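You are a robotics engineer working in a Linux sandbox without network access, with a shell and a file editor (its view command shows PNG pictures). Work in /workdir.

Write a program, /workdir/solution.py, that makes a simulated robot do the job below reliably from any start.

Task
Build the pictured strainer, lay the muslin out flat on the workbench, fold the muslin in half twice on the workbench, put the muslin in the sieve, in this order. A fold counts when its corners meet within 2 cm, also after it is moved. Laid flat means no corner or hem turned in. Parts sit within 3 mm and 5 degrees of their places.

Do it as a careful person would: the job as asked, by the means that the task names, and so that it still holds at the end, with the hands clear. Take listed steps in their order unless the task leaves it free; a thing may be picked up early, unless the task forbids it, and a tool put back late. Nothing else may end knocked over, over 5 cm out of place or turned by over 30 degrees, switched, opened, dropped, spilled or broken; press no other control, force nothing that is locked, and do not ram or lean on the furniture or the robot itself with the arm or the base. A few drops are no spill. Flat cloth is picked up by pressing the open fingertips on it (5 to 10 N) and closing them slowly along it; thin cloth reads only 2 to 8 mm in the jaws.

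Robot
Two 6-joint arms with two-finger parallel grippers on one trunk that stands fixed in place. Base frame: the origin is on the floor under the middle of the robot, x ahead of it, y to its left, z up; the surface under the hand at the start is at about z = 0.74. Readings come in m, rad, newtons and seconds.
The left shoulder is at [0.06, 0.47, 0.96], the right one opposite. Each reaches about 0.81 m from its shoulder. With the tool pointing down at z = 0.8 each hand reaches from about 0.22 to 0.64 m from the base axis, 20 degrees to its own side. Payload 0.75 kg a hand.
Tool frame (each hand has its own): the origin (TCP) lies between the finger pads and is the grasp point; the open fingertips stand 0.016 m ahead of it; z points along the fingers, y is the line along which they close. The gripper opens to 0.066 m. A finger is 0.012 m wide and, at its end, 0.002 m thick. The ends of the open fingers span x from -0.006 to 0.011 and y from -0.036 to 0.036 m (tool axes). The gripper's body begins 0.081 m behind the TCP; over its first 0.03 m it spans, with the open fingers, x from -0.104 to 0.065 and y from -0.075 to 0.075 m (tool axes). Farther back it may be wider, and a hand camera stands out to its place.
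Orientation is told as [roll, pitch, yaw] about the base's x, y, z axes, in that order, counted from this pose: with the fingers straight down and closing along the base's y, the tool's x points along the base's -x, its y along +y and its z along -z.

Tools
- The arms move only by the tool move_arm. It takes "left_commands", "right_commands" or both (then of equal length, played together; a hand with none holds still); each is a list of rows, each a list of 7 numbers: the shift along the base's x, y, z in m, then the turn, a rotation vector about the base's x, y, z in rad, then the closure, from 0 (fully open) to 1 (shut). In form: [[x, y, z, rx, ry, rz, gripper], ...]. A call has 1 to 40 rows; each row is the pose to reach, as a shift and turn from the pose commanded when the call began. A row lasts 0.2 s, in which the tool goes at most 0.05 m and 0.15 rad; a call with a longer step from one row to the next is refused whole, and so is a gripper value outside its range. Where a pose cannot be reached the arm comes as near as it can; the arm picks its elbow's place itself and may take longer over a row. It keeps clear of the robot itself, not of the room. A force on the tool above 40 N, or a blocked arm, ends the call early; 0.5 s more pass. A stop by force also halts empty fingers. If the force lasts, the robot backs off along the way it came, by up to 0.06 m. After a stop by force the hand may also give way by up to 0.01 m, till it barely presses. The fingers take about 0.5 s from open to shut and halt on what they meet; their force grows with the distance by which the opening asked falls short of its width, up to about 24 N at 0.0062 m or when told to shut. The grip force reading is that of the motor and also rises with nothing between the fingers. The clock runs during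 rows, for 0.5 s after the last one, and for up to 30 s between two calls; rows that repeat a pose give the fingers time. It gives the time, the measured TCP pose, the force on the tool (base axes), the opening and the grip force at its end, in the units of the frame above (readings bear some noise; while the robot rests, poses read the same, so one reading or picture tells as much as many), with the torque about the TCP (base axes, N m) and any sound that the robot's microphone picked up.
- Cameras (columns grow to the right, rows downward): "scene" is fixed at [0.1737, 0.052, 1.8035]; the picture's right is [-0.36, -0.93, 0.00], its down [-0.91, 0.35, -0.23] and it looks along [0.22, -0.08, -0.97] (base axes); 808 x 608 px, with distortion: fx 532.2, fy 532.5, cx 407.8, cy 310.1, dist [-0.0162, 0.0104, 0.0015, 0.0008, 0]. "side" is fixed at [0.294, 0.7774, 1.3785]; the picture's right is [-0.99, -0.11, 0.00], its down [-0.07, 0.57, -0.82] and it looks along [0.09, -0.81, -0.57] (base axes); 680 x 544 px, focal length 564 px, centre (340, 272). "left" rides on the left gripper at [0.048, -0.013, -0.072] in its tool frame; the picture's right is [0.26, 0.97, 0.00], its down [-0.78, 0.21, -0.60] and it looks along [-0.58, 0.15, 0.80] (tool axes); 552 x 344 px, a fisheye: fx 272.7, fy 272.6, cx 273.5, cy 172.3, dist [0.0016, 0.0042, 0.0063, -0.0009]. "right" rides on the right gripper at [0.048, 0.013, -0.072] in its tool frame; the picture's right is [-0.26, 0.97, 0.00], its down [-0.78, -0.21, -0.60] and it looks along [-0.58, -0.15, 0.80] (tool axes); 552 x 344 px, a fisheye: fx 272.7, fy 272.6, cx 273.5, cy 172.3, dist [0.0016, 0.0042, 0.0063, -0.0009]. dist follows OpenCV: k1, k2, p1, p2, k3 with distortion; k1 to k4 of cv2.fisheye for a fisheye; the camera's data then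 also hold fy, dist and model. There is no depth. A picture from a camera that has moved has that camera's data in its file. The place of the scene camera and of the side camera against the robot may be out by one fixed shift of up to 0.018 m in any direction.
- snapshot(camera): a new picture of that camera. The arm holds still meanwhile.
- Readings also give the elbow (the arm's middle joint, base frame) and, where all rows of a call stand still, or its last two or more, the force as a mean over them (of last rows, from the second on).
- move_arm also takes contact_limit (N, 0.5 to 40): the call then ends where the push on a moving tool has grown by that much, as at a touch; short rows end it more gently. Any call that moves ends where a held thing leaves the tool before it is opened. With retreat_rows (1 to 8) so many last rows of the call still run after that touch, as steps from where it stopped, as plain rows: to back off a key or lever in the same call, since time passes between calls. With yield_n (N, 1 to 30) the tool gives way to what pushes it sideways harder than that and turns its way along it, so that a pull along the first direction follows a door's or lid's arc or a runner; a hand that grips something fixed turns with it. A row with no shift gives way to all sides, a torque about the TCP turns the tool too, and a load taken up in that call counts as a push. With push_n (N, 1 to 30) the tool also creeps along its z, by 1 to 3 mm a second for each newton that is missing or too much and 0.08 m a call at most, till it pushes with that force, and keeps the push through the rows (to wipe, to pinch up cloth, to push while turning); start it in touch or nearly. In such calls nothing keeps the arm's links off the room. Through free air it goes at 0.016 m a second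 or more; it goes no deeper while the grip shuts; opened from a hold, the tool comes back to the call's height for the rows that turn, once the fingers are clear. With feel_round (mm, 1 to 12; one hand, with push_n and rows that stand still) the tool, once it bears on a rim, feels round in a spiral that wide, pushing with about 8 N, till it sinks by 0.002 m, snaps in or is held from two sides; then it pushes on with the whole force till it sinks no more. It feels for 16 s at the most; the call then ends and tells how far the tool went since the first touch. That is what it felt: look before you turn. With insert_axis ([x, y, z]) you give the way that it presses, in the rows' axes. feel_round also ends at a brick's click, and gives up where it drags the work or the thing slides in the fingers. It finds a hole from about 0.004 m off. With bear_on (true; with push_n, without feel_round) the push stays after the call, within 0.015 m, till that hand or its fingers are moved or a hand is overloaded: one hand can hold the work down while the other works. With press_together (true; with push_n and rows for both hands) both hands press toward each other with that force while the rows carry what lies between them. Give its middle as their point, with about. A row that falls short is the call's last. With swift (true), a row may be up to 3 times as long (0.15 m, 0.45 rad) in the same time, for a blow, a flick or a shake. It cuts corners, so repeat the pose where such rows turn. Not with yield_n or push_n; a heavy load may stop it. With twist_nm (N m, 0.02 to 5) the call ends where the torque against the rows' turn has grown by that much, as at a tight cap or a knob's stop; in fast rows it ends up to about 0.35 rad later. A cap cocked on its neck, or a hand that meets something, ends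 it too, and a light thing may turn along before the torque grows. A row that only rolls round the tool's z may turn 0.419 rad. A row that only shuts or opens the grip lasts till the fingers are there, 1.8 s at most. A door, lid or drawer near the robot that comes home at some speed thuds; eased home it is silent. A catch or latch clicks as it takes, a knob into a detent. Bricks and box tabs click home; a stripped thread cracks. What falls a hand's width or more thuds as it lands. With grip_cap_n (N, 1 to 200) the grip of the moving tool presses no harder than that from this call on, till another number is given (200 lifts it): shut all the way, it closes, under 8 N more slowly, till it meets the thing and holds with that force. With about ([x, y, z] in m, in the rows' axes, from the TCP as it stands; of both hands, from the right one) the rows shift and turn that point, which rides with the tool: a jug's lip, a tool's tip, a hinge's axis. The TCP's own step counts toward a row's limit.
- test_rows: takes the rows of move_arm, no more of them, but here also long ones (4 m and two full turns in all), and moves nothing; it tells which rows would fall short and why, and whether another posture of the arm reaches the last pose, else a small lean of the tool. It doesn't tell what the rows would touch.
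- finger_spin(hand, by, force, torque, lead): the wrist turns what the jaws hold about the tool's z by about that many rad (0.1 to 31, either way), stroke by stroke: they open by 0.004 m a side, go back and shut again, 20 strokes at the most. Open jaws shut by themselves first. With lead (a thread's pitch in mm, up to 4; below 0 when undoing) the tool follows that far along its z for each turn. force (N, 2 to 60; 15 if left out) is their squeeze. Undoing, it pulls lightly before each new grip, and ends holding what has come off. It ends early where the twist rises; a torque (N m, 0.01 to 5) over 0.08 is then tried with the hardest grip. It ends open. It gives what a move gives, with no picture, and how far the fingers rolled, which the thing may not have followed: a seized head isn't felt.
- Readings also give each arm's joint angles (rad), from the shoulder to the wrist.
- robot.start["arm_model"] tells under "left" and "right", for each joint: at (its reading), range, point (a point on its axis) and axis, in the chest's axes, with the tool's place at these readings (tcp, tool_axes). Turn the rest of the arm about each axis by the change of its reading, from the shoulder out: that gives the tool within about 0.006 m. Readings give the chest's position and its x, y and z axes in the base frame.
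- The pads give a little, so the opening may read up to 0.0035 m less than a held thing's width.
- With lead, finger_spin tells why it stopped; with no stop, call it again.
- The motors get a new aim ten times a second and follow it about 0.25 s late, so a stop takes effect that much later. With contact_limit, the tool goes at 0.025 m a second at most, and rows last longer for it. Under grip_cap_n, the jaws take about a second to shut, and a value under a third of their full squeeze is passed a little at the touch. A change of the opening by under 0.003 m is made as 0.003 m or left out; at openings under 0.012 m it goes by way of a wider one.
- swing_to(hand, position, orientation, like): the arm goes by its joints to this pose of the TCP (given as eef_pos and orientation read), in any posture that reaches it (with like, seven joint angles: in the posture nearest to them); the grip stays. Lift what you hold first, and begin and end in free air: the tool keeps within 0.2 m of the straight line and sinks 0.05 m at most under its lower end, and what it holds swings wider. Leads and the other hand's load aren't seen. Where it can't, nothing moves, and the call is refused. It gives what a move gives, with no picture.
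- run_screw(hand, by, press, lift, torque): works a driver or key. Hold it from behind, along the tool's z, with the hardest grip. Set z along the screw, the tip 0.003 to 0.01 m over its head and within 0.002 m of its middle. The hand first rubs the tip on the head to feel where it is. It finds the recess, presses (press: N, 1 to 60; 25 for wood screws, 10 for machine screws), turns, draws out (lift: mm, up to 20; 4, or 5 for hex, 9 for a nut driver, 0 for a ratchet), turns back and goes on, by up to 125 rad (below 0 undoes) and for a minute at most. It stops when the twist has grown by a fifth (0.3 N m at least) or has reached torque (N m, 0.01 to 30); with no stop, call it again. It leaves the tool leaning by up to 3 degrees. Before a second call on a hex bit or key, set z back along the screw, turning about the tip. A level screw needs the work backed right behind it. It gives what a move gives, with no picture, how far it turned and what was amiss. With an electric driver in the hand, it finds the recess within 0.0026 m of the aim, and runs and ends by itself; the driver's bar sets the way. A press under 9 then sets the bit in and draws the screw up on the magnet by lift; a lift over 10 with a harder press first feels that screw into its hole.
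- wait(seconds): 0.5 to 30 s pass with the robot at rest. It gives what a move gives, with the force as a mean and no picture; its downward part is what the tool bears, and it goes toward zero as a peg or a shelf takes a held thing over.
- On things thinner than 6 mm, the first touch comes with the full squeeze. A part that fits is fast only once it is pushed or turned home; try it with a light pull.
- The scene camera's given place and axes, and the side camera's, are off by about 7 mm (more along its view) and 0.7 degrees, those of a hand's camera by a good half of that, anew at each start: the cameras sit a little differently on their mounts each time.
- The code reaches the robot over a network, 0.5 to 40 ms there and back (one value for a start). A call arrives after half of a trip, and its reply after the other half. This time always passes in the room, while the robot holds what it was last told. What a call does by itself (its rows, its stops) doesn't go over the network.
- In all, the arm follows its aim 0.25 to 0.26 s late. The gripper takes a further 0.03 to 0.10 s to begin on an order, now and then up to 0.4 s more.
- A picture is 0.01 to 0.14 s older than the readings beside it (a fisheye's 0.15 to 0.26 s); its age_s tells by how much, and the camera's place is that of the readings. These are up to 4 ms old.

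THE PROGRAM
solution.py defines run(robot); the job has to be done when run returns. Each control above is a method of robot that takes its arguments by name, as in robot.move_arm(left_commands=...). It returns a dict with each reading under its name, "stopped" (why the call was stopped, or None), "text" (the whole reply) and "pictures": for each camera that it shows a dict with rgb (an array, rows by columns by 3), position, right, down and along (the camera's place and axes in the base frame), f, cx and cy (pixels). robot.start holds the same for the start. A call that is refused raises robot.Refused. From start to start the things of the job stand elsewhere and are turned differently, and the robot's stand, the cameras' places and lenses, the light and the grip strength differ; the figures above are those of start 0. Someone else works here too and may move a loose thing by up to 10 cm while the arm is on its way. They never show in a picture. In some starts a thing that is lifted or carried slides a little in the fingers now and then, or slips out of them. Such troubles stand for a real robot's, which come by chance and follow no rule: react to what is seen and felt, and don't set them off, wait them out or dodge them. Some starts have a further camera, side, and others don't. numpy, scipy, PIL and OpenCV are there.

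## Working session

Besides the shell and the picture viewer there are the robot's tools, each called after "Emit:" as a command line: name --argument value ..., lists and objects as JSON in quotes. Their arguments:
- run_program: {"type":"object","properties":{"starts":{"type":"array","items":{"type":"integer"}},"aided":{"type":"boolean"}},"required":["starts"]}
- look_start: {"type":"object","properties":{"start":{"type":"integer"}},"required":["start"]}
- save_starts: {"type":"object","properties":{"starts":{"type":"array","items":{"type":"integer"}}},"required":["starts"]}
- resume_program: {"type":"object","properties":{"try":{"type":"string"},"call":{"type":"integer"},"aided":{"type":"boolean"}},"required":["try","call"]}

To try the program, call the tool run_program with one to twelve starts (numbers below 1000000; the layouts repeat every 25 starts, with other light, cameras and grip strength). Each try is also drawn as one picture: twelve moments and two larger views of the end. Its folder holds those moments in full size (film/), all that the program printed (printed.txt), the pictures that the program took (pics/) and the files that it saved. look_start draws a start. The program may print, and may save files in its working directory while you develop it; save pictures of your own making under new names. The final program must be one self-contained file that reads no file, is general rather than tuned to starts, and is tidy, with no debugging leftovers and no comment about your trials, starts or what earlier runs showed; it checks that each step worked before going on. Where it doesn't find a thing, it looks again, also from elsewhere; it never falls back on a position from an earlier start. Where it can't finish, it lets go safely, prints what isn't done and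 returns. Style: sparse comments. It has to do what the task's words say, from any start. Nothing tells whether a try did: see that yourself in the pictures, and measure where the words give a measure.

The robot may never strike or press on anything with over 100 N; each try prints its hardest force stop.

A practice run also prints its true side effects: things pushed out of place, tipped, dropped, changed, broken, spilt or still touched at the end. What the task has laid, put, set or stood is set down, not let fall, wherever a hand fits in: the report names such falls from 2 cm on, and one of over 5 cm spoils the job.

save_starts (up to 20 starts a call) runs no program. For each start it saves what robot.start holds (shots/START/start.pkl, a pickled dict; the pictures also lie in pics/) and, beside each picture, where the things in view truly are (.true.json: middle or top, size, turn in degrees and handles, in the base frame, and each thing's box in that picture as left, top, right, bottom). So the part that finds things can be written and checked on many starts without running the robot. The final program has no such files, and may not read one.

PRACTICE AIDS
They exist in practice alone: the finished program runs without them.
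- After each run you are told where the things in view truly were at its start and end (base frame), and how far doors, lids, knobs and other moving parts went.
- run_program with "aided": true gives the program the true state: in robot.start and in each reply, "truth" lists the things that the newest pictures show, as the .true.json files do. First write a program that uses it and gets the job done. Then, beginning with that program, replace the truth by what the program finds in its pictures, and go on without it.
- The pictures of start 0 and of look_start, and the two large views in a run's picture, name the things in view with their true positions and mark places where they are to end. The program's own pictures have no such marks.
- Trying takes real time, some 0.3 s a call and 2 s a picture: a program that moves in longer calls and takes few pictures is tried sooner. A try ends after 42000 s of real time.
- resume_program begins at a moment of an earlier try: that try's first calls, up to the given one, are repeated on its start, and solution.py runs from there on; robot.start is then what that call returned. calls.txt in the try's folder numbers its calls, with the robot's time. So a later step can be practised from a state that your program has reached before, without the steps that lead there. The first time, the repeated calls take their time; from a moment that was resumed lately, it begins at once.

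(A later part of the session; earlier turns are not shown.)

```bash
cd /workdir; cat src/dev.py; cat src/main.py; cat t129.py; cat mk.sh
```

```text
import pickle, os
np.set_printoptions(linewidth=200, suppress=True, precision=4)
LOG=[]
KNOWN={}
def print(*a):
    with open('log.txt','a') as f: f.write(' '.join(str(x) for x in a)+'\n')
def note_truth(T):
    legs=[t for t in T if t['name']=='bamboo leg']
    if legs: KNOWN['legs']=legs
    KNOWN.update({t['name']:t for t in T[::-1]})
_look=Rig.look
def look(self,arm=None,tag=''):
    name=arm.name if arm else 'scene'
    r=self.robot.snapshot(camera=name);T=r.get('truth') or []
    if not KNOWN: note_truth(self.robot.start.get('truth') or [])
    note_truth(T)
    view=View(r['pictures'][name])
    if arm: view.pose=arm.pose@arm.mount
    elif self.scene_pose is not None: view.pose=self.scene_pose
    import sys
    tag=tag or sys._getframe(1).f_code.co_name
    LOG.append(1);view.number=len(LOG);view.truth=T
    state={a.name:dict(pose=a.pose,q=a.q,errors=a.errors,mount=a.mount,width=a.width) for a in self.arms}
    pickle.dump((name,tag,dict(r['pictures'][name],pose=view.pose,state=state,calls=CALLS[0]),T),open('snap%03d.pkl'%len(LOG),'wb'))
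    return view
Rig.look=look
def side(rig,tag=''):
    try: r=rig.robot.snapshot(camera='side')
    except rig.robot.Refused: return
    LOG.append(1);pickle.dump(('side',tag,r['pictures']['side'],r.get('truth') or []),open('snap%03d.pkl'%len(LOG),'wb'))
CALLS=[0]
_take=Rig.take
def take(self,reply):
    self.clock=reply['clock']
    import re,sys
    where=[]
    fr=sys._getframe(1)
    while fr: where.append(fr.f_code.co_name);fr=fr.f_back
    where='<'.join(w for w in where if w not in('send','play','move','go','travel','run','<module>'))[:28]
    if reply['stopped']: print('   STOP',round(reply['clock'],1),where,reply['stopped'][8:52])
    for m in re.findall(r'(\w+) hand out of reach[^(]*\(([^)]*)',reply['text']): 
        if reply['clock']>DEV.get('short',0)+3: print('   SHORT',round(reply['clock'],1),where,m[0],m[1][:30])
        DEV['short']=reply['clock']
    return _take(self,reply)
Rig.take=take
def save_state(job,name='state.pkl'):
    pickle.dump(dict(arms={a.name:(a.errors,a.mount,a.nominal) for a in job.rig.arms},scene=job.rig.scene_pose,stand=job.stand,board=job.board,known=KNOWN),open(name,'wb'))
def load_state(job,name):
    d=pickle.load(open(name,'rb'))
    for a in job.rig.arms: a.errors,a.mount,a.nominal=d['arms'][a.name]
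    job.rig.scene_pose,job.stand,job.board=d['scene'],d['stand'],d['board'];KNOWN.update(d['known'])
def true_stand():
    s=KNOWN['drip stand'];return level([*s['centre'][:2],np.radians(s['yaw']+90)],BOARD)
def dev_leg(b,view,corner):
    if 'legs' not in KNOWN: return ''
    S=true_stand();want=np.array([corner[0]*.0875,corner[1]*.0875,SOCKET_FLOOR+LEG/2])
    d,t=min(((apply(inv(S),t['centre'])-want,t['tilt']) for t in KNOWN['legs']),key=lambda x:norm(x[0]))
    return 'TRUE',(d*1000).round(1),t
def dev_sieve(b,view):
    t=[t for t in view.truth if t['name']=='sieve' and 'centre' in t]
    if not t: return ''
    t=t[0];S=true_stand()
    return 'TRUE',(apply(inv(S),t['centre'])*1000).round(1),t['tilt'],wrap(t['yaw']-KNOWN['drip stand']['yaw'],90),t['foot_top_z']

def start_no():
    import re
    return int(re.search(r'start(\d+)',os.getcwd())[1])
def quick(job):
    name=f'/workdir/states/{start_no()}.pkl'
    if os.path.exists(name): load_state(job,name);job.park()
    else: job.calibrate();save_state(job)
def mus():
    m=KNOWN['muslin'];return np.array(m['own_corners']),m.get('lies_open')
def true_corners(f):
    G=f.job.stand@inv(true_stand());c=apply(G,mus()[0]);c[:,2]=mus()[0][:,2];return c
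def try_build(job):
    job.calibrate();save_state(job)
    b=Builder(job)
    try: b.legs();b.sieve()
    except Failure as e:
        print('FAIL',e);job.rig.jaws({a:0.06 for a in job.rig.arms});job.park()
    save_state(job,'built.pkl')
    print('end',job.rig.clock)
def mm(x): return np.round(np.asarray(x)*1000).astype(int)

import itertools
DEV={}
def ordered(f,box):
    c=true_corners(f);ways=[np.roll(c[::d],k,0) for d in (1,-1) for k in range(4)]
    return min(ways,key=lambda x:np.sum(np.minimum(norm(x[:,:2]-box),.15)))
def dev_pinch(f,grasps,how):
    for arm in grasps: f.rig.look(arm,'pinched')
    c=true_corners(f);name=[n+str(w.index(how)) for n,w in (('H',AT_HEM),('T',TOP_LAYER),('B',BOTH_LAYERS)) if how in w][0]
    print('  pinch',name,*[f'{a.name[0]}{a.width*1000:.1f} t{np.sort(mm(norm(c-a.tip)))[0]} s{np.degrees(f.grips[a].skew):.0f}' for a,(T,e) in grasps.items()],'#',len(LOG))
def dev_hang(f):
    f.rig.look(None,'hang');side(f.rig,'hang');c=true_corners(f);out=[]
    for a in f.rig.arms:
        i=np.argmin(norm(c-a.tip));b=min([(i+1)%4,(i-1)%4],key=lambda m:c[m,2]);out.append(norm(c[b]-a.tip))
    print('  hang',mm(out),'f',*[round(float(np.dot(a.force[:2],f.leftward))) for a in f.rig.arms])
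def dev_state(f,patch,box,flaws):
    if f.rig.clock>DEV.get('limit',1e9)-50: raise Failure('time')
    if patch.area<.5*SIDE**2: return print('state',round(f.rig.clock),mus()[1],'#',len(LOG))
    c=ordered(f,box);d=norm(c[:,:2]-box-.004*unit(box.mean(0)-box))
    print('state',round(f.rig.clock),mus()[1],*[f'{mm(x)}/{mm(y)}z{mm(p[2]-BENCH)}' for x,y,p in zip(flaws,d,c)],'at',mm(f.local(box[0])-f.local(f.home)),'#',len(LOG))
def dev_half(f,tips,flaws,leads):
    c=true_corners(f);low=c[np.argsort(c[:,2])[:2]];low=low[np.argsort(-low[:,1])];p=np.array([t.p for t in tips])
    print('  half',mm(flaws),'lead',mm(leads),'w',mm(f.local(p[0])-f.local(f.home))[1],'off',mm(f.local(low[:,:2])-f.local(p)).ravel(),'#',len(LOG))
    DEV['low']=[int(np.argmin(norm(c-p))) for p in low]
def dev_save(job): save_state(job)
def dev_tips(f,tag):
    _tips(f,tag)
    if f.rig.clock>DEV.get('limit',1e9) and tag in('raw1','raw2','comb','wiped','back'): raise Failure('time')
def _tips(f,tag):
    f.rig.look(None,tag);c=true_corners(f);a,b=DEV.get('low',(0,1));d=(b-a)%4;c=c[[a,(a-d)%4,(b+d)%4,b]];loc=f.local(c[:,:2])
    if tag.endswith('1'): print(tag.upper(),round(f.rig.clock),'L',mm(loc[1]-loc[0]),'R',mm(loc[2]-loc[3]),'z',mm(c[:,2]-BENCH),'#',len(LOG))
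    else: print(tag.upper(),round(f.rig.clock),mm(loc[0]-f.local(f.home if tag!='end' else f.job.stand[:2,3])),*mm(loc[1:]-loc[0]),'z',mm(c[:,2]-BENCH),'gap',mm(norm(loc[:,None]-loc).max()),mm(norm(c[:,None]-c).max()),'#',len(LOG))
def trace_build(*a):
    with open('build.txt','a') as f: f.write(' '.join(str(x) for x in a)+'\n')
def resumed(robot,run='031'):
    old=pickle.load(open(f'/workdir/shots/{start_no()%25}/start.pkl','rb'))
    robot.start['pictures']=old['pictures']
    for k in old: robot.start.setdefault(k,old[k])
    job=Job(robot);load_state(job,f'/workdir/runs/{run}_start{start_no()}/built.pkl')
    f=Folder(job);job.rig.clock=0
    f.follow_strainer();f.home=f.choose_home();f.withdraw()
    return f
def measure(f,xy):
    arm=f.right;T=f.hands.stances({arm:f.wish(arm,xy,0.0)})[arm];f.visit({arm:shifted(T,0.03*UP)},grip=0.9);f.rig.go(arm,shifted(T,0.008*UP),step=0.015);z=[]
    for n in (5,15):
        f.rig.play({arm:[T]*3},forces={arm:[-0.7*n*UP,-n*UP,-n*UP]},dogged=True);z.append(round((arm.tip[2]-BENCH)*1000,1))
    f.rig.go(arm,shifted(T,0.03*UP),step=0.015,gain=0);return [float(x) for x in z]

def dev_held(f):
    c=true_corners(f);B=f.bench[:3,:3]
    print('  held',*[a.name[0]+' '+' '.join(str(mm((p-a.tip)@B)) for p in c[np.argsort(c[:,2])] if norm(p-a.tip)<.07) for a in f.rig.arms])
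def dev_inspect(f,box,ks,tag):
    ends={arm:Corner(box[k],unit(box.mean(0)-box[k] if len(ks)<2 else unit(box[k-1]-box[k])+unit(box[k-3]-box[k])),slant=arm.side*np.pi/4*(len(ks)>1)) for arm,k in ks.items()}
    if not f.can_pinch(ends): return print('  no inspect')
    f.visit({arm:shifted(T,0.04*UP-0.02*at(T[:2,2],0.0)-0.017*e) for arm,(T,e) in f.grasps(ends,AT_HEM[0]).items()},grip=0.0)
    for arm in ends: f.rig.look(arm,tag)
    f.withdraw(*ends)
def layers(f):
    c=true_corners(f);a,b=DEV.get('low',(0,1));d=(b-a)%4;return c[[a,(a-d)%4,(b+d)%4,b]]
def dev_low(f,spot):
    a=f.left;f.rig.look(a,'low');p=apply(a.pose,[0,a.width/2,TIP]);print('  low',mm([*(f.local(p[:2])-spot),p[2]-BENCH]),'tips',*[mm([*(f.local(c[:2])-spot),c[2]-BENCH]) for c in layers(f)])
def dev_scooped(f):
    a=f.left;f.rig.look(a,'pinched')
    print('  scooped',round(a.width*1000,1),*[mm((p-a.tip)@a.pose[:3,:3]) for p in layers(f)],'#',len(LOG))
def dev_jut(f,tip,goal,box):
    print('  jutted',mm(f.local(tip)-f.local(goal)),'true',mm(f.local(layers(f)[0,:2])-f.local(goal)),round(np.degrees(heading(box[1]-box[0])-heading(-f.leftward))),'#',len(LOG))
def endgame(f):
    f.second_fold();dev_tips(f,'fold2')
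    f.pick_up();f.carry();f.rig.look(f.left,'inspect3');f.withdraw();dev_tips(f,'end');print('DONE',f.in_sieve())
    trace_build('  end', dev_sieve(None, f.rig.look()), [dev_leg(None, None, c)[1:] for c in CORNERS])
def from_strip(robot,run):
    f=resumed(robot,run);c=true_corners(f);o=np.argsort(-c[:,1]);a=min(o[:2],key=lambda k:c[k,2]);DEV['low']=[a,[k for k in o[2:] if (k-a)%2][0]]
    dev_tips(f,'fold1');return f
def dev_count():
    DEV['count']=DEV.get('count',0)+1;return True
def failed(e):
    import traceback;print('FAIL',repr(e),[(x.name,x.lineno) for x in traceback.extract_tb(e.__traceback__)])

report=print
def dev_begin(w):
    if isinstance(w,Folder):
        save_state(w.job,'built.pkl');print('built',round(w.rig.clock),'home',mm(w.local(w.home)));DEV['limit']=w.rig.clock+LIMIT
def dev_end(job):
    print('DONE',round(job.rig.clock));trace_build('  end', dev_sieve(None, job.rig.look()), [dev_leg(None, None, c)[1:] for c in CORNERS])
LIMIT=1400
def dev_enough(f):
    print('ACCEPT',round(f.rig.clock));return True

def _slip(self):
    import sys;print('  SLIP',sys._getframe(1).f_code.co_name)
Slip.__init__=_slip

VARS={}
def var(name,default):
    return VARS.get(name,default)
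def dev_wings(f,tag,along):
    a=f.right;f.rig.look(a,tag);f.rig.look(None,tag);c=layers(f)
    print('  '+tag,round(a.width*1000,1),'tilt',round(yaw_and_tilt(a.pose)[1]@along,2),*[mm([*(f.local(p[:2])-f.local(a.tip[:2])),p[2]-BENCH]) for p in c[2:]],'#',len(LOG))

def rays(self, pixels):
    seen = (np.asarray(pixels, float) - self.c) / self.f
    if self.fisheye:
        r = np.maximum(norm(seen), 1e-9)
        angle = r
        for _ in range(6):
            angle = r / self._gain(angle)
        q = np.concatenate([seen * (np.sin(angle) / r)[..., None], np.cos(angle)[..., None]], -1)
    else:
        xy = seen
        for _ in range(6):
            xy = xy + seen - self._bend(xy)
        q = unit(at(xy, 1.0))
    return q @ self.pose[:3, :3].T

def ground(self, pixels, z):
    d = self.rays(pixels)
    return self.eye + d * ((z - self.eye[2]) / np.minimum(d[..., 2], -1e-3))[..., None]
View.rays,View.ground=rays,ground


STEPS = ['building the strainer', 'laying the muslin out flat', 'folding it in half twice', 'putting it in the sieve']


def run(robot):
    job, worker = Job(robot), None
    try:
        for kind in Builder, Folder:
            worker = kind(job)
            dev_begin(worker)
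            worker.work()
    except Exception as trouble:
        failed(trouble)
        report(f"Not done: {', '.join(STEPS[job.done:])} ({trouble}).")
        for step in ([worker.put_down] if worker else []) + [job.park]:
                step()
    dev_end(job)
import re,glob,numpy as np
def vs(l): return [np.array(list(map(float,x.split()))) for x in re.findall(r'\[([^\]]*)\]',l)]
def rel(l,ang):
    v=vs(l);p=np.array([[0,0],v[1],v[2],v[3]]);d=np.array([np.cos(ang),np.sin(ang)]);return p@d,p@[-d[1],d[0]],v[4]
f=lambda x:' '.join('%3d'%round(k) for k in x)
for d in sorted(glob.glob('runs/08[3-6]_start*')):
    try: L=open(d+'/log.txt').read().split('\n')
    except: continue
    S={}
    for l in L:
        w=l.split()
        if not w: continue
        S[w[0]]=l
        if w[0]=='END':
            st=vs(S['stance']);lo=vs(S['low']);sc=np.array(vs(S['scooped']))
            a,b,z=rel(S['FOLD2'],0);ea,eb,ez=rel(l,-.785);uz=vs(S['UP'])[4]
            print(d[6:8],d[-3:],'%.2f'%st[0][1],f(st[1][:2]),'|F2',f(a[1:]),'|lo',f(lo[1]),'|x',f(sc[:,0]),'y',f(sc[:,1]),'z',f(sc[:,2]),'|up',f(uz[0]-uz[1:]),'|end',f(ea[1:]),S['scooped'].split()[1])
#!/bin/bash
cd /workdir; cat src/base.py src/edges.py src/arm.py src/reach.py src/parts.py src/calib.py $(ls src/cloth.py 2>/dev/null) src/job.py $(ls src/build.py src/fold.py 2>/dev/null) "$@" > solution.py; python3 -m py_compile solution.py
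```

```bash
cd /workdir; cat src/fold.py | head -c 29000
```

```text
class Pinch:
    """Where the fingertips press, counted from the hem inward; how much lower the outer one stands; the force;
    the inner one's share of the closing; and the openings between which the hold is good."""

    def __init__(self, outer, inner, lower, force=7.0, share=0.0, good=(0.00115, GAPE)):
        self.inner, self.gap, self.rock = inner, inner - outer, -lower / (inner - outer)
        self.force, self.share, self.good = force, share, good


AT_HEM = [Pinch(-0.006, 0.024, 0.0006), Pinch(-0.007, 0.028, 0.0013), Pinch(-0.009, 0.038, 0.002)]
TOP_LAYER = [Pinch(0.01, depth, 0.0, 7.0, 0.5) for depth in (0.038, 0.044, 0.054)]
BOTH_LAYERS = [Pinch(-0.005, depth, lower, 11.0, good=(0.0017, 0.0065)) for depth, lower in ((0.035, 0.0016), (0.041, 0.0026), (0.041, 0.0005))]
FOR_HEAP = [(1, AT_HEM, (0, -1)), (-1, TOP_LAYER, (1, 0)), (-1, TOP_LAYER, (1, 0)), (0, TOP_LAYER, (1, 0))]
FOR_STRIP, FOR_PACKET = [(1, TOP_LAYER, (-0.5, -1)), FOR_HEAP[1]], [(0, TOP_LAYER, (-1, 0.3))]
STRIP, PACKET = np.array([SIDE + 0.004, SIDE / 2 + 0.001, SIDE + 0.007, SIDE / 2 - 0.001]), SIDE / 2 + np.array([0.008, 0.008, 0.006, 0.007])
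GYRATION = 0.146
WIPES = [Pinch(depth - 0.064, depth, -0.004, 5.0) for depth in (0.108, 0.08, 0.058)]


class Grip:
    """How a hand pinched the cloth: where, how deep, its lean, and its closing line's skew to the normal of the held edge."""

    def __init__(self, arm, T, p, e, normal, depth):
        (yaw, tilt), bearing = yaw_and_tilt(T), arm.bearing(p)
        self.p, self.e, self.normal, self.depth = p, e, normal, depth
        self.skew = wrap(heading(e) - heading(normal))
        self.yaw, self.lean, self.rock = bearing + wrap(yaw - bearing) - self.skew, tilt @ toward(yaw), tilt @ toward(yaw + np.pi / 2)

    def face(self, normal):
        self.yaw, self.normal = self.yaw + wrap(heading(normal) - heading(self.normal)), normal

    def attitude(self, way=None):
        """Yaw and tilt that leave the cloth untwisted while it hangs, or while it runs from the fingers along a way."""
        if way is None:
            return self.yaw, self.lean * toward(self.yaw) + np.clip(self.skew, -1.2, 1.2) * turned(self.normal, np.pi / 2)
        skew = self.skew * np.sign(way @ self.normal)
        self.e = turned(way, np.clip(skew, -0.5, 0.5))
        return self.yaw + skew, turned(np.array([self.lean, self.rock]), self.yaw + skew)


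class Scoop:
    """A hand slanting along the bench's edge, so that its lower finger can dip beside it and pass under a jutting corner.

    The wrist may be nearly straight in this stance, so its joints are held still."""
    JUT, OUT, BITE, DROOP, STACK, ASKEW = 0.032, 0.0167, 0.026, 0.009, 0.015, 0.35
    FINGER = np.array([[x * (0.0065 + 0.42 * back), y * (0.002 + 0.28 * back), -back] for x in (-1, 1) for y in (0, 1) for back in np.arange(0, 0.06, 0.002)])

    def __init__(self, arm, place, ahead, yaw, slant, roll):
        R = spin(2, yaw) @ spin(1, roll) @ rot([-slant, 0, 0]) @ DOWN
        self.arm, self.R, finger = arm, spin(2, heading(ahead)) @ R, self.FINGER @ R.T
        self.dip = min(-GAPE * R[2, 1] - self.STACK, self.DROOP - self.BITE * R[2, 2], *finger[finger[:, 0] > self.OUT, 2])
        self.out, self.under = finger[finger[:, 2] < self.dip, 0].max() + 0.002, min(0.01 + self.dip * R[1, 2] / R[2, 2], 0.034)
        bite = (self.DROOP - self.dip) / R[2, 2]
        self.q = arm.ik(self.placed(self.R, place - self.out * ahead, -self.dip))
        self.cost = 0.3 * self.out + 0.6 * max(self.out - 0.015, 0) - bite + 0.01 * (roll + abs(yaw - 0.6) - slant)
        self.angles = np.round([yaw, slant, roll], 2)

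    @staticmethod
    def placed(R, xy, height, opening=GAPE):
        return frame(R, at(xy, BENCH + height) - R @ [0, opening / 2, TIP])

    def pose(self, xy, height, opening=GAPE, eased=0.0):
        """The hand's pose with its lower fingertip at a place; as eased goes to 1 the wrist goes over into a well bent posture."""
        q = self.q.copy()
        roll, pitch = np.interp(eased, [0, 0.3, 1], [q[3], q[3], 0]), np.interp(eased, [0, 0.3, 1], [q[4], max(q[4], 0.25), 0.5])
        q[3:] = roll, pitch, q[3] + q[5] - roll
        for _ in range(10):
            q[:3] = (q + self.arm.ik(self.placed(self.arm.fk(q)[:3, :3], xy, height, opening)))[:3] / 2
        return self.arm.fk(q)

    def way_out(self, start, end, opening=GAPE):
        return [self.pose(p[:2], p[2], opening, t) for p, t in zip(np.linspace(start, end, 11), np.linspace(0, 1, 11))]


class Bench:
    """The free part of the bench: finds the muslin on it, and pinches, leads, drags and smooths it."""
    NEAR, FAR, EDGE, END = -0.232, 0.17, -0.12, -0.55
    BRINK = -0.241

    def __init__(self, job):
        self.job, self.rig = job, job.rig
        self.left, self.right = job.rig.arms
        self.bench = job.board @ inv(BOARD_FROM_STAND)
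        self.ahead, self.leftward = self.bench[:2, 0], self.bench[:2, 1]
        self.plan = Plan(self.bench[:2, 3] + [-0.34, -0.66], self.bench[:2, 3] + [0.28, -0.02], 0.001)
        u, w = self.local(self.plan.grid()).transpose(2, 0, 1)
        self.zone = (u > self.NEAR) & (u < self.FAR) & (w < self.EDGE) & (w > self.END)
        self.hands = Hands(self.rig, self.obstacles())
        self.home, self.grips = self.choose_home(), {}

    def world(self, uw):
        return apply(self.bench, at(uw, 0.0))[..., :2]

    def local(self, xy):
        return apply(inv(self.bench), at(xy, 0.0))[..., :2]

    def strainer(self):
        tall = SEAT - BOARD + SIEVE_TALL
        points = [square(SIEVE, z, STEP, n=16).points for z in (tall, tall - 0.024, tall - 0.048, 0.02)]
        points += [[[a * 0.1, b * 0.1, z] for a, b in CORNERS for z in np.arange(0.03, 0.11, 0.015)]]
        return apply(self.job.stand, np.vstack(points))

    def obstacles(self):
        around = [np.linspace([self.NEAR, self.END - 0.01, 0.045], [self.FAR, self.END - 0.01, 0.045], 30),
                  np.linspace([-0.18, -0.06, 0.012], [-0.18, 0.18, 0.012], 16)]
        around += [np.linspace([self.FAR + 0.02 + 0.3 * z, self.END, z], [self.FAR + 0.02 + 0.3 * z, 0.1, z], 40) for z in (0.05, 0.12, 0.19, 0.26)]
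        return np.vstack([self.strainer(), apply(self.bench, np.vstack(around))])

    def choose_home(self):
        """Where the muslin's near left corner is to lie, so that both hands get to their places and the scene camera sees all of it."""
        u, w = np.meshgrid(np.arange(self.NEAR + 0.016, -0.16, 0.004), np.arange(self.END + SIDE + 0.052, self.EDGE - 0.02, 0.004))
        A = self.world(np.stack([u, w], -1).reshape(-1, 2))
        needs = (self.left, 0, 0.68), (self.left, SIDE * self.ahead, 0.775), (self.right, SIDE * self.ahead, 0.69)
        spare = np.min([reach - norm(A + d - arm.shoulder[:2]) for arm, d, reach in needs], 0)
        eye, top = self.rig.scene_pose[:3, 3], self.strainer()
        shadow = self.local(eye + (top - eye) * (BENCH - eye[2]) / (top - eye)[:, 2:])[:, 1].min()
        return A[np.argmax(np.minimum(spare, 0) - 0.1 * norm(A - self.world([-0.19, -0.18])) - np.maximum(0.25 - A[:, 0], 0)
                           - 0.3 * np.clip(w.ravel() + 0.015 - shadow, 0, 0.03))]

    def follow_strainer(self):
        sieve, seen = find_sieve(self.rig.look(None, 'strainer'), SEAT)
        if seen > 0.45:
            self.job.stand = level(flat(sieve), BOARD)
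            self.hands.obstacles = self.obstacles()

    def make_room(self):
        """Pushes the strainer a little back on its board, by the socket of its near right leg, if the left hand has to lean past it."""
        arm, stand = self.right, self.job.stand
        way = unit(stand[:3, 0] + stand[:3, 1])
        length = min((0.048 - self.local(stand[:2, 3])[0]) / (way[:2] @ self.ahead), 0.1)
        if length > 0.015 and norm(self.home + 0.15 * self.ahead - self.left.shoulder[:2]) > 0.685:
            socket = apply(stand, [-SOCKET, -SOCKET, 0.02]) - 0.0135 * way
            track = (-0.06, 0.22, 0.3), (-0.04, 0.12, 0.97), (-0.02, 0.03, 0.97), (-0.012, 0, 0.97)
            path = [arm.hold(socket + d * way + z * UP, lean=lean) for d, z, lean in track]
            self.rig.go(arm, *path, grip=1 - 0.02 / GAPE)
            self.rig.go(arm, arm.hold(socket + length * way, lean=0.97), step=0.006, gain=0)
            self.rig.go(arm, *path[::-1], self.job.rest(arm))
            self.follow_strainer()
            self.home = self.choose_home()

    def silhouette(self, view, height):
        hidden = cover(view, self.strainer())
        for arm in [] if view.fisheye else self.rig.arms:
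            cover(view, apply(arm.pose, PALE_PLATE), hidden)
        mask = largest((self.plan.draw(view, BENCH + height, creamy(view) * (1 - hidden)) > 0.5) & self.zone)
        bare = self.plan.draw(view, BENCH + height, green(view))
        return Patch(self.plan, mask, np.maximum(bare, ~self.zone)) if mask is not None and mask.sum() > 2000 else None

    def see(self, tag='', height=0.003):
        """The muslin from the scene camera, or from the right hand's if something hides a part of it."""
        patch = self.silhouette(self.rig.look(None, tag), height)
        if patch is None or np.sum(~patch.free) > 30:
            middle = self.home + SIDE / 2 * (self.ahead - self.leftward)
            eye = at(middle - 0.1 * toward(self.right.bearing(middle)), BENCH + 0.47)
            self.rig.go(self.right, peer(self.right, eye, at(middle, BENCH)), step=0.048, grip=0.0)
            patch = self.silhouette(self.rig.look(self.right, 'overview'), height) or patch
        if patch is None:
            raise Failure('the muslin is not on the free part of the bench')
        return patch

    def close_up(self, arm, xy, tag='above'):
        view, plan = self.rig.look(arm, tag), Plan(xy - 0.06, xy + 0.06, 0.0005)
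        redness, _, light = cv2.GaussianBlur(tints(view), (0, 0), 1.5).transpose(2, 0, 1)
        clear = 1 - fingers(view, (redness > 0.06) | (light < -1))
        cloth, bare = (plan.draw(view, BENCH + 0.002, layer * clear) for layer in (creamy(view), green(view)))
        mask = largest((cloth > 0.5) & (self.local(plan.grid())[..., 0] > self.BRINK + 0.004))
        return Patch(plan, mask, bare) if mask is not None and mask.sum() > 400 else None

    @staticmethod
    def cleared(view, places, share):
        """Whether cloth is left on no more than about this share of a grid of places."""
        pixels = view.project(at(places, BENCH + 0.002))
        print('  left behind', round(sample(creamy(view), pixels).mean(), 2), round(sample(green(view), pixels).mean(), 2))
        return sample((1 - share) * creamy(view) - share * green(view), pixels).mean() < 0.05

    def wish(self, arm, xy, height, yaw=None, lean=0.25, **options):
        """Fingertips over a place, leaning a little away from the other hand."""
        yaw = arm.bearing(xy) if yaw is None else yaw
        return Wish(at(xy, BENCH + height), yaw, lean * np.cos(yaw - self.facing(arm, xy)) * toward(yaw), **options)

    def facing(self, arm, xy):
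        return heading(toward(arm.bearing(xy)) - 0.5 * arm.side * self.leftward)

    def visit(self, poses, height=0.07, **options):
        """Takes empty hands to poses, over the top of whatever is in the way."""
        routes = {}
        for arm, T in poses.items():
            a, b = arm.tip, tip_of(T)
            path = self.local(a + np.linspace(0, 1, 20)[:, None] * (b - a))
            z = BENCH + (0.22 if np.any((path[:, 1] > -0.15) & (path[:, 0] > -0.2)) else height) * (norm((b - a)[:2]) > 0.06)
            routes[arm] = [at(a, max(a[2], z)), at(b, max(b[2], z))], T
        return self.hands.travel(routes, 0.048, **options)

    def withdraw(self, *arms):
        spots = {self.left: self.world([-0.25, 0.11]), self.right: self.world([-0.15, -0.58])}
        poses = self.hands.stances({arm: self.wish(arm, spots[arm], 0.25) for arm in arms or self.rig.arms})
        self.visit(poses, 0.1, grip=0.2)
        for arm, T in poses.items():
            if not arm.synced:
                self.rig.swing(arm, T)

    def aim(self, T, corner, depth):
        """T shifted to where the inner finger is to press near a corner, and the closing line into the cloth."""
        e = T[:2, 1] * np.sign(T[:2, 1] @ corner.inward + 1e-9)
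        return shifted(T, at(corner.p + depth * unit(corner.inward + e) - tip_of(T)[:2], 0.0)), at(e, 0.0)

    def grasps(self, corners, how):
        def work(T, corner):
            T, e = self.aim(T, corner, depth)
            return [shifted(rocked(T, e, how.rock), -d * e) for d in (how.gap / 2, how.share * how.gap)]

        wishes, depth = {}, how.inner
        for arm, c in corners.items():
            turn = np.clip(c.slant, -0.7, 0.7)
            p, facing = c.p + 0.7 * depth * turned(c.inward, turn / 2), self.facing(arm, c.p)
            yaw = facing + wrap(heading(c.inward) + turn - np.pi / 2 - facing, np.pi)
            wishes[arm] = self.wish(arm, p, 0, yaw, 0.0, level=True, turns=(-1.05 - turn, 1.05 - turn), flip=True, work=lambda T, c=c: work(T, c))
        return {arm: self.aim(T, corners[arm], depth) for arm, T in self.hands.stances(wishes, True).items()}

    def can_pinch(self, corners, how=AT_HEM[0]):
        try:
            return bool(self.grasps(corners, how))
        except Failure:
            return False

    def stroke(self, grasps, how, gaps, lift):
        """Presses the fingertips down while they shut or open through these gaps, one of them staying where it is."""
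        gaps = np.r_[[gaps[0]] * 4, gaps, [gaps[-1]] * 3]
        poses = {arm: [shifted(rocked(T, e, how.rock), (g / 2 + how.share * (how.gap - g)) * (how.rock * UP - e)) for g in gaps]
                 for arm, (T, e) in grasps.items()}
        self.rig.move({arm: [shifted(way[0], z * UP) for z in (0.02, 0.004)] for arm, way in poses.items()}, 0.02, grip=1 - gaps[0] / GAPE)
        poses = {arm: [shifted(way[0], 0.002 * UP), *way[1:]] for arm, way in poses.items()}
        push = np.r_[0, 0, 0.2, 0.55, np.ones(len(gaps) - 5), 0.3][:, None] * -how.force * UP
        self.rig.play(poses, {arm: 1 - gaps / GAPE for arm in poses}, {arm: push for arm in poses}, dogged=True)
        self.rig.move({arm: [shifted(way[-1], lift * UP)] for arm, way in poses.items()}, 0.014, dogged=True, gain=0)

    def pinch(self, corners, how, box):
        """Finds each corner again from close by and pinches it; gives the corners as found."""
        grasps, found = self.grasps(corners, how), {}
        self.visit({arm: shifted(T, 0.03 * UP - 0.02 * at(T[:2, 2], 0.0) - 0.7 * how.inner * e) for arm, (T, e) in grasps.items()}, grip=0.2)
        for arm, corner in corners.items():
            near = self.close_up(arm, corner.p + 0.02 * corner.inward)
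            found[arm] = near.confirm(corner, 0.012 if corner.turn == np.pi / 2 else 0.006) if near else corner
            T, e = grasps[arm] = self.aim(grasps[arm][0], found[arm], how.inner)
            offset = near.align(box, 0.012)[0] - box[0] if near and box is not None else 0
            self.grips[arm] = Grip(arm, T, tip_of(T)[:2] - offset, e[:2], turned(corner.inward, corner.slant), how.inner)
        self.stroke(grasps, how, np.linspace(how.gap, 0, 7), 0.016)
        dev_pinch(self, grasps, how)
        return found

    @staticmethod
    def holds(arm, least=0.0006, most=GAPE):
        return arm.grip == 1 and least < arm.width < most

    def take(self, corners, ways, box=None):
        for how in ways:
            if self.can_pinch(corners, how):
                corners = {arm: c for arm, c in self.pinch(corners, how, box).items() if not self.holds(arm, *how.good)}
                if not corners:
                    return
                self.release(*corners)
        raise Slip

    def release(self, *arms):
        """Opens the hands away from the cloth, so that its tips fall outward. A hem between two hands is slackened first, or it would snap back."""
        if len(arms) > 1 and all(map(self.holds, arms)):
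            self.rig.play({arm: [shifted(arm.pose, 0.0015 * unit(self.rig.other(arm).tip - arm.tip))] * 2 for arm in arms}, gain=0)
        plans = {}
        for arm in arms:
            outward, slant = at(unit(arm.pose[:2, 1]), 0.0) * -np.sign(arm.pose[:2, 1] @ self.grips[arm].e), abs(arm.pose[2, 1])
            track = np.array([(4, 0), (8, 0), (8, 0), (12, 10), (15, 40)]) + slant * np.array([(0, 5), (0, 10), (15, 12), (20, 0), (20, 0)])
            plans[arm] = [shifted(arm.pose, d * outward + z * UP) for d, z in track / 1000]
        self.rig.play(plans, {arm: [1 - 0.024 / GAPE] * 5 for arm in arms}, gain=0, dogged=True)

    def slide(self, places, gap=0.064, turn=0.0):
        """Presses the right hand's fingertips on the cloth and slides it over the bench through some places, turning evenly on the way."""
        arm, start = self.right, places[0]
        steps = np.vstack([start] + [np.linspace(a, b, int(norm(b - a) / 0.013) + 2) for a, b in zip(places, places[1:])] + [places[-1]] * 2)
        moves = np.diff(steps, axis=0, prepend=[start])
        turns = turn * np.cumsum(norm(moves)) / (norm(moves).sum() + 1e-6)

        def way(T):
            return [level([*p, a]) @ level([*-start, 0]) @ T for p, a in zip(steps, turns)]

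        wish = self.wish(arm, start, 0.001, heading(self.ahead) + 0.3 - turn, 0.0, level=True, turns=(-0.6, 1.2), work=lambda T: way(T)[::-2])
        T = self.hands.stances({arm: wish})[arm]
        self.visit({arm: shifted(T, 0.04 * UP)}, grip=1 - gap / GAPE)
        self.rig.go(arm, shifted(T, 0.002 * UP), step=0.015)
        self.rig.play({arm: way(T)}, forces={arm: [-2 * UP, *at(150 * moves[1:-1], -5.0), -UP]}, dogged=True)
        if turn:
            self.rig.play({arm: [shifted(way(T)[-1], at(np.clip(places[-1] - arm.tip[:2], -0.01, 0.01), 0.0))] * 2}, forces={arm: [-4 * UP, -UP]}, dogged=True)
        print('  slide', len(places), mm(self.local(places[-1]) - self.local(start)), round(np.degrees(turn)), 'miss', mm(self.local(arm.tip[:2]) - self.local(places[-1])))
        self.rig.go(arm, shifted(way(T)[-1], 0.04 * UP), step=0.015, dogged=True, gain=0)

    def lead(self, tracks, way=None, step=0.035, **options):
        """Leads hands that hold cloth through places over the bench; at the end the cloth hangs, or runs along a way."""
        ends = self.hands.stances({arm: Wish(track[-1] + BENCH * UP, *self.grips[arm].attitude(way)) for arm, track in tracks.items()})
        paths = self.hands.route({arm: ([p + BENCH * UP for p in track[:-1]], ends[arm]) for arm, track in tracks.items()})
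        strainer = self.strainer()
        room = min(gap_to(between(A, B, t), strainer) for arm, path in paths.items() for A, B in zip([arm.pose, *path], path) for t in (0.33, 0.67, 1))
        if room < 0:
            print('  ROOM', mm(room))
        if room < -0.008 or self.rig.move(paths, step, gain=0.8 * (len(tracks) < 2), **options)['stopped'] or not all(map(self.holds, tracks)):
            raise Slip
        for _ in range(2):
            if any(not arm.synced and apart(arm.pose, T)[0] > 0.008 for arm, T in ends.items()) and way is not None:
                print('  again', *[mm(apart(arm.pose, T)[0]) for arm, T in ends.items()])
                self.rig.move({arm: [T] for arm, T in ends.items()}, step, gain=0.1)

    def draw(self, starts, along, track, way=None, step=0.03):
        """Leads hands from their starts through steps along a direction and up."""
        self.lead({arm: [p + at(d * along, h) for d, h in track] for arm, p in starts.items()}, way, step)

    def hoist(self, places):
        """Lifts the held cloth to hang from some places, and lets it come to rest."""
        self.lead({arm: [at(arm.tip, max(arm.tip[2] - BENCH, 0.03)), at(0.6 * arm.tip + 0.4 * p, 0.7 * p[2]), p] for arm, p in places.items()}, rest=4)

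    def put_down(self):
        """Draws whatever still hangs from a hand out over the bench toward home, and lets go."""
        arms, diagonal = [arm for arm in self.rig.arms if self.holds(arm)], unit(self.ahead - self.leftward)
        if any(arm.tip[2] > BENCH + 0.045 for arm in arms):
            arm, other = arms[-1], self.rig.other(arms[-1])
            self.rig.jaws({other: 0.04})
            self.withdraw(other)
            track = [arm.tip + 0.05 * UP] + [at(self.home + d * diagonal, BENCH + h) for d, h in ((0.24, 0.37), (0.24, 0.3), (0.04, 0.04))]
            self.hands.travel({arm: (track, self.hands.stances({arm: self.wish(arm, self.home + 0.022 * diagonal, 0.015)})[arm])}, 0.035)
            arms = [arm]
        if arms:
            self.release(*arms)
        self.withdraw()


class Folder(Bench):
    PATIENCE = 2200

    def __init__(self, job):
        super().__init__(job)
        self.began, self.creased, self.stance = self.rig.clock, np.zeros(4), None

    @property
    def spent(self):
        return (self.rig.clock - self.began) / self.PATIENCE

    @property
    def tolerance(self):
        """How far the cloth's outline may be off; it takes creases with handling, so more is put up with as time goes by."""
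        return 0.0075 + 0.025 * self.spent ** 4

    def pair(self, first, second, hand):
        """Corners for the left and the right hand; hand is 1 if the cloth lies to the left of the edge between them."""
        return {self.left: first.slanted(hand * np.pi / 4), self.right: second.slanted(-hand * np.pi / 4)}

    def take_edge(self, corners, box=None, ways=AT_HEM):
        self.take(corners, ways, box)
        for grip in self.grips.values():
            grip.face(np.sign(corners[self.left].slant) * self.ahead)

    def stretch(self):
        """Draws the hanging cloth taut, moving the right hand out until it trails its command; gives the span to keep."""
        arm, start = self.right, self.right.pose
        room = min(self.local(arm.tip)[1] - self.END - 0.03, 0.36 - norm(self.left.tip - arm.tip))
        for d in np.arange(0.02, room, 0.02):
            self.rig.go(arm, shifted(start, at(-d * self.leftward, 0.0)), step=0.014, gain=0)
            lag = d + (arm.pose - start)[:2, 3] @ self.leftward
            DEV.setdefault('lags', []).append(int(mm(lag)))
            if not all(map(self.holds, self.rig.arms)):
                raise Slip
            if lag > 0.006:
                break
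        print('  stretch', DEV.pop('lags', ''), mm(norm(self.left.tip - arm.tip)))
        return norm(self.left.tip - arm.tip) - 0.004

    def lay(self):
        """Hangs the cloth from both hands and draws it out over the bench toward the robot."""
        first, length = at(self.home + 0.02 * self.ahead - 0.012 * self.leftward, 0.0), SIDE - 0.018
        far = max([length] + [d for d in length + np.arange(0, 0.07, 0.005) if norm(first[:2] + d * self.ahead - self.left.shoulder[:2]) < 0.8
                              and self.local(first)[0] + d < self.FAR - 0.03])
        top, across = first + at(far * self.ahead, length + 0.025), at(-self.leftward, 0.0)
        self.hoist({self.left: top, self.right: top + np.clip(norm(self.left.tip - self.right.tip), 0.19, 0.21) * across})
        span, short = self.stretch(), at(self.left.tip - top, 0.0)
        dev_hang(self)
        track = first + np.array([short + at((far - 0.01) * self.ahead, length), at(0.025 * self.ahead, 0.024), 0.012 * UP])
        self.lead({self.left: track, self.right: track + (span - np.array([[0], [0.006], [0.01]])) * across}, self.ahead, 0.03)

    def drape(self, places):
        """Draws the lower half of the cloth up over the bench's edge; from these places it would hang down to home."""
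        out = self.NEAR - 0.024 - self.local(self.home)[0]
        self.hoist({arm: p + at(out * self.ahead, 0.025) for arm, p in places.items()})
        track = [(out, -0.06), (0.05, -0.075), (0.11, -0.09), (SIDE / 2 + 0.012, -0.095), (SIDE / 2 + 0.004, 0.01 - SIDE / 2)]
        self.draw(places, self.ahead, track, None, 0.025)

    def spread(self, hand, ways, side):
        """Lays a heap out by the corner at home and the one furthest to a side, or by that one alone if hand is 0.

        Whichever corner hung lowest lies furthest away afterwards."""
        print('  spread', hand)
        self.creased = np.array([1, 1, 0, 0])
        for attempt in range(4):
            patch = self.see('heap', 0.01)
            corners = patch.corners()
            first = max(corners, key=lambda c: c.p @ (0.5 * self.leftward - 0.85 * self.ahead) + 0.012 * c.turn)
            seconds = sorted(corners, key=lambda c: -self.local(c.p) @ side - 0.004 * c.turn)
            if not hand:
                self.take({self.right: seconds[0]}, ways)
                self.rig.go(self.right, shifted(self.right.pose, 0.06 * UP))
                break
            for second in seconds[:3 if attempt > 1 and norm(first.p - self.home) < 0.035 else 1]:
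                if self.can_pinch(self.pair(first, second, hand), ways[0]):
                    self.take_edge(self.pair(first, second, hand), None, ways)
                    return self.lay()
            shift = self.home - first.p + 0.02 * first.inward
            shift -= max(self.local(patch.rim + shift)[:, 1].max() + 0.004 - self.EDGE, 0) * self.leftward
            if not attempt and norm(shift) > 0.03:
                start = patch.middle + (0.1 * patch.area / SIDE ** 2 - 0.01) * unit(shift)
                self.slide([start, start + shift], 0.045)
            else:
                self.slide([first.p + 0.022 * first.inward, self.home + 0.012 * (self.ahead - self.leftward)], 0.013)
            self.withdraw(self.right)

    def shove(self, middle, area, shift, turn, lead):
        """Slides and turns the cloth, pressing so far beside its middle that it follows as one piece; gives where points go."""
        def moved(p, t=1.0):
            return middle + t * turned(shift, (t - 1) * turn / 2) + turned(p - middle, t * turn)

        aside = GYRATION * area * turn / (norm(shift) + 1e-6)
        start = middle + turned(np.array([lead, -aside]), heading(shift) - turn / 2)
        gap = np.clip(np.sqrt(area) - 2 * abs(aside) - 0.05, 0.02, 0.064)
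        self.slide([moved(start, t) for t in np.linspace(0, 1, 2 + int(abs(turn) / 0.2))], gap, turn + 1e-6)
        return moved

    @property
    def berth(self):
        return self.home + max(self.NEAR + 0.024 - self.local(self.home)[0], 0.004) * self.ahead

    def way_home(self, patch, box, anchor):
        """The shift of the cloth's middle and the turn that square it up, with a point of it at home."""
        turn = wrap(heading(self.ahead - self.leftward) - heading(box[2] - box[0]))
        goal = self.berth - max(self.local(self.berth + turned(patch.rim - anchor, turn))[:, 1].max() + 0.008 - self.EDGE, 0) * self.leftward
        return goal + turned(patch.middle - anchor, turn) - patch.middle, turn

    def overhangs(self, patch):
        return np.sum(self.local(patch.rim)[:, 0] < self.NEAR + 0.002) > 25

    def bring_home(self, patch, box):
        """Slides and turns the cloth till the box's first corner is at home; gives its new silhouette and box."""
        for _ in range(7):
            shift, turn = self.way_home(patch, box, patch.tips(box)[0].p)
            if norm(shift) < 0.01 and abs(turn) < 0.06:
                break
            step = turn / np.ceil(abs(turn) / 0.9 + 1e-6)
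            least = GYRATION * np.sqrt(patch.area) * abs(step) / 0.37
            shifts = max(norm(shift) * (step == turn), least) * toward(heading(shift) + np.arange(24) * np.pi / 12).T
            u, w = self.local(patch.middle + shifts[:, None] + turned(patch.rim[::5] - patch.middle, step)).T
            crowding = np.maximum([w - self.EDGE, self.END - w, u - self.FAR, self.BRINK - 0.085 - u], 0).max((0, 1))
            peril = np.maximum(self.BRINK + (0.16 if self.overhangs(patch) else 0.118) - self.local(patch.middle + shifts)[:, 0], 0)
            self.shove(patch.middle, patch.area, shifts[np.argmin(norm(shifts - shift) + 4 * crowding + 20 * peril)], step, 0.06 - 0.03 * abs(step))
            self.withdraw(self.right)
            patch = self.see('moved')
            box = patch.square(turned(unit(box[0] - box[2]), step))
            print('  moved', round(patch.area / SIDE ** 2, 2), mm(self.local(box[0]) - self.local(self.home)), round(np.degrees(self.way_home(patch, box, box[0])[1])))
        return patch, box

    def turn(self, patch, box, first):
        """Brings another corner of the cloth home."""
        print('  turn', first)
        self.creased = np.roll(self.creased, -first)
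        return self.bring_home(patch, np.roll(box, -first, 0))

    def iron(self, patch, box, depth):
        """Lets so much of the cloth hang over the bench's edge and draws it home by its far hem; that undoes tucks and pleats."""
        normal = unit((box[2:] - box[:2]).mean(0))
        hem, (shift, turn) = patch.tip(box[2:].mean(0), -normal).p, self.way_home(patch, box, box[0])
        length = np.percentile((hem - patch.rim) @ normal, 85)
        end = patch.middle + shift + turned(hem - 0.035 * normal -
```

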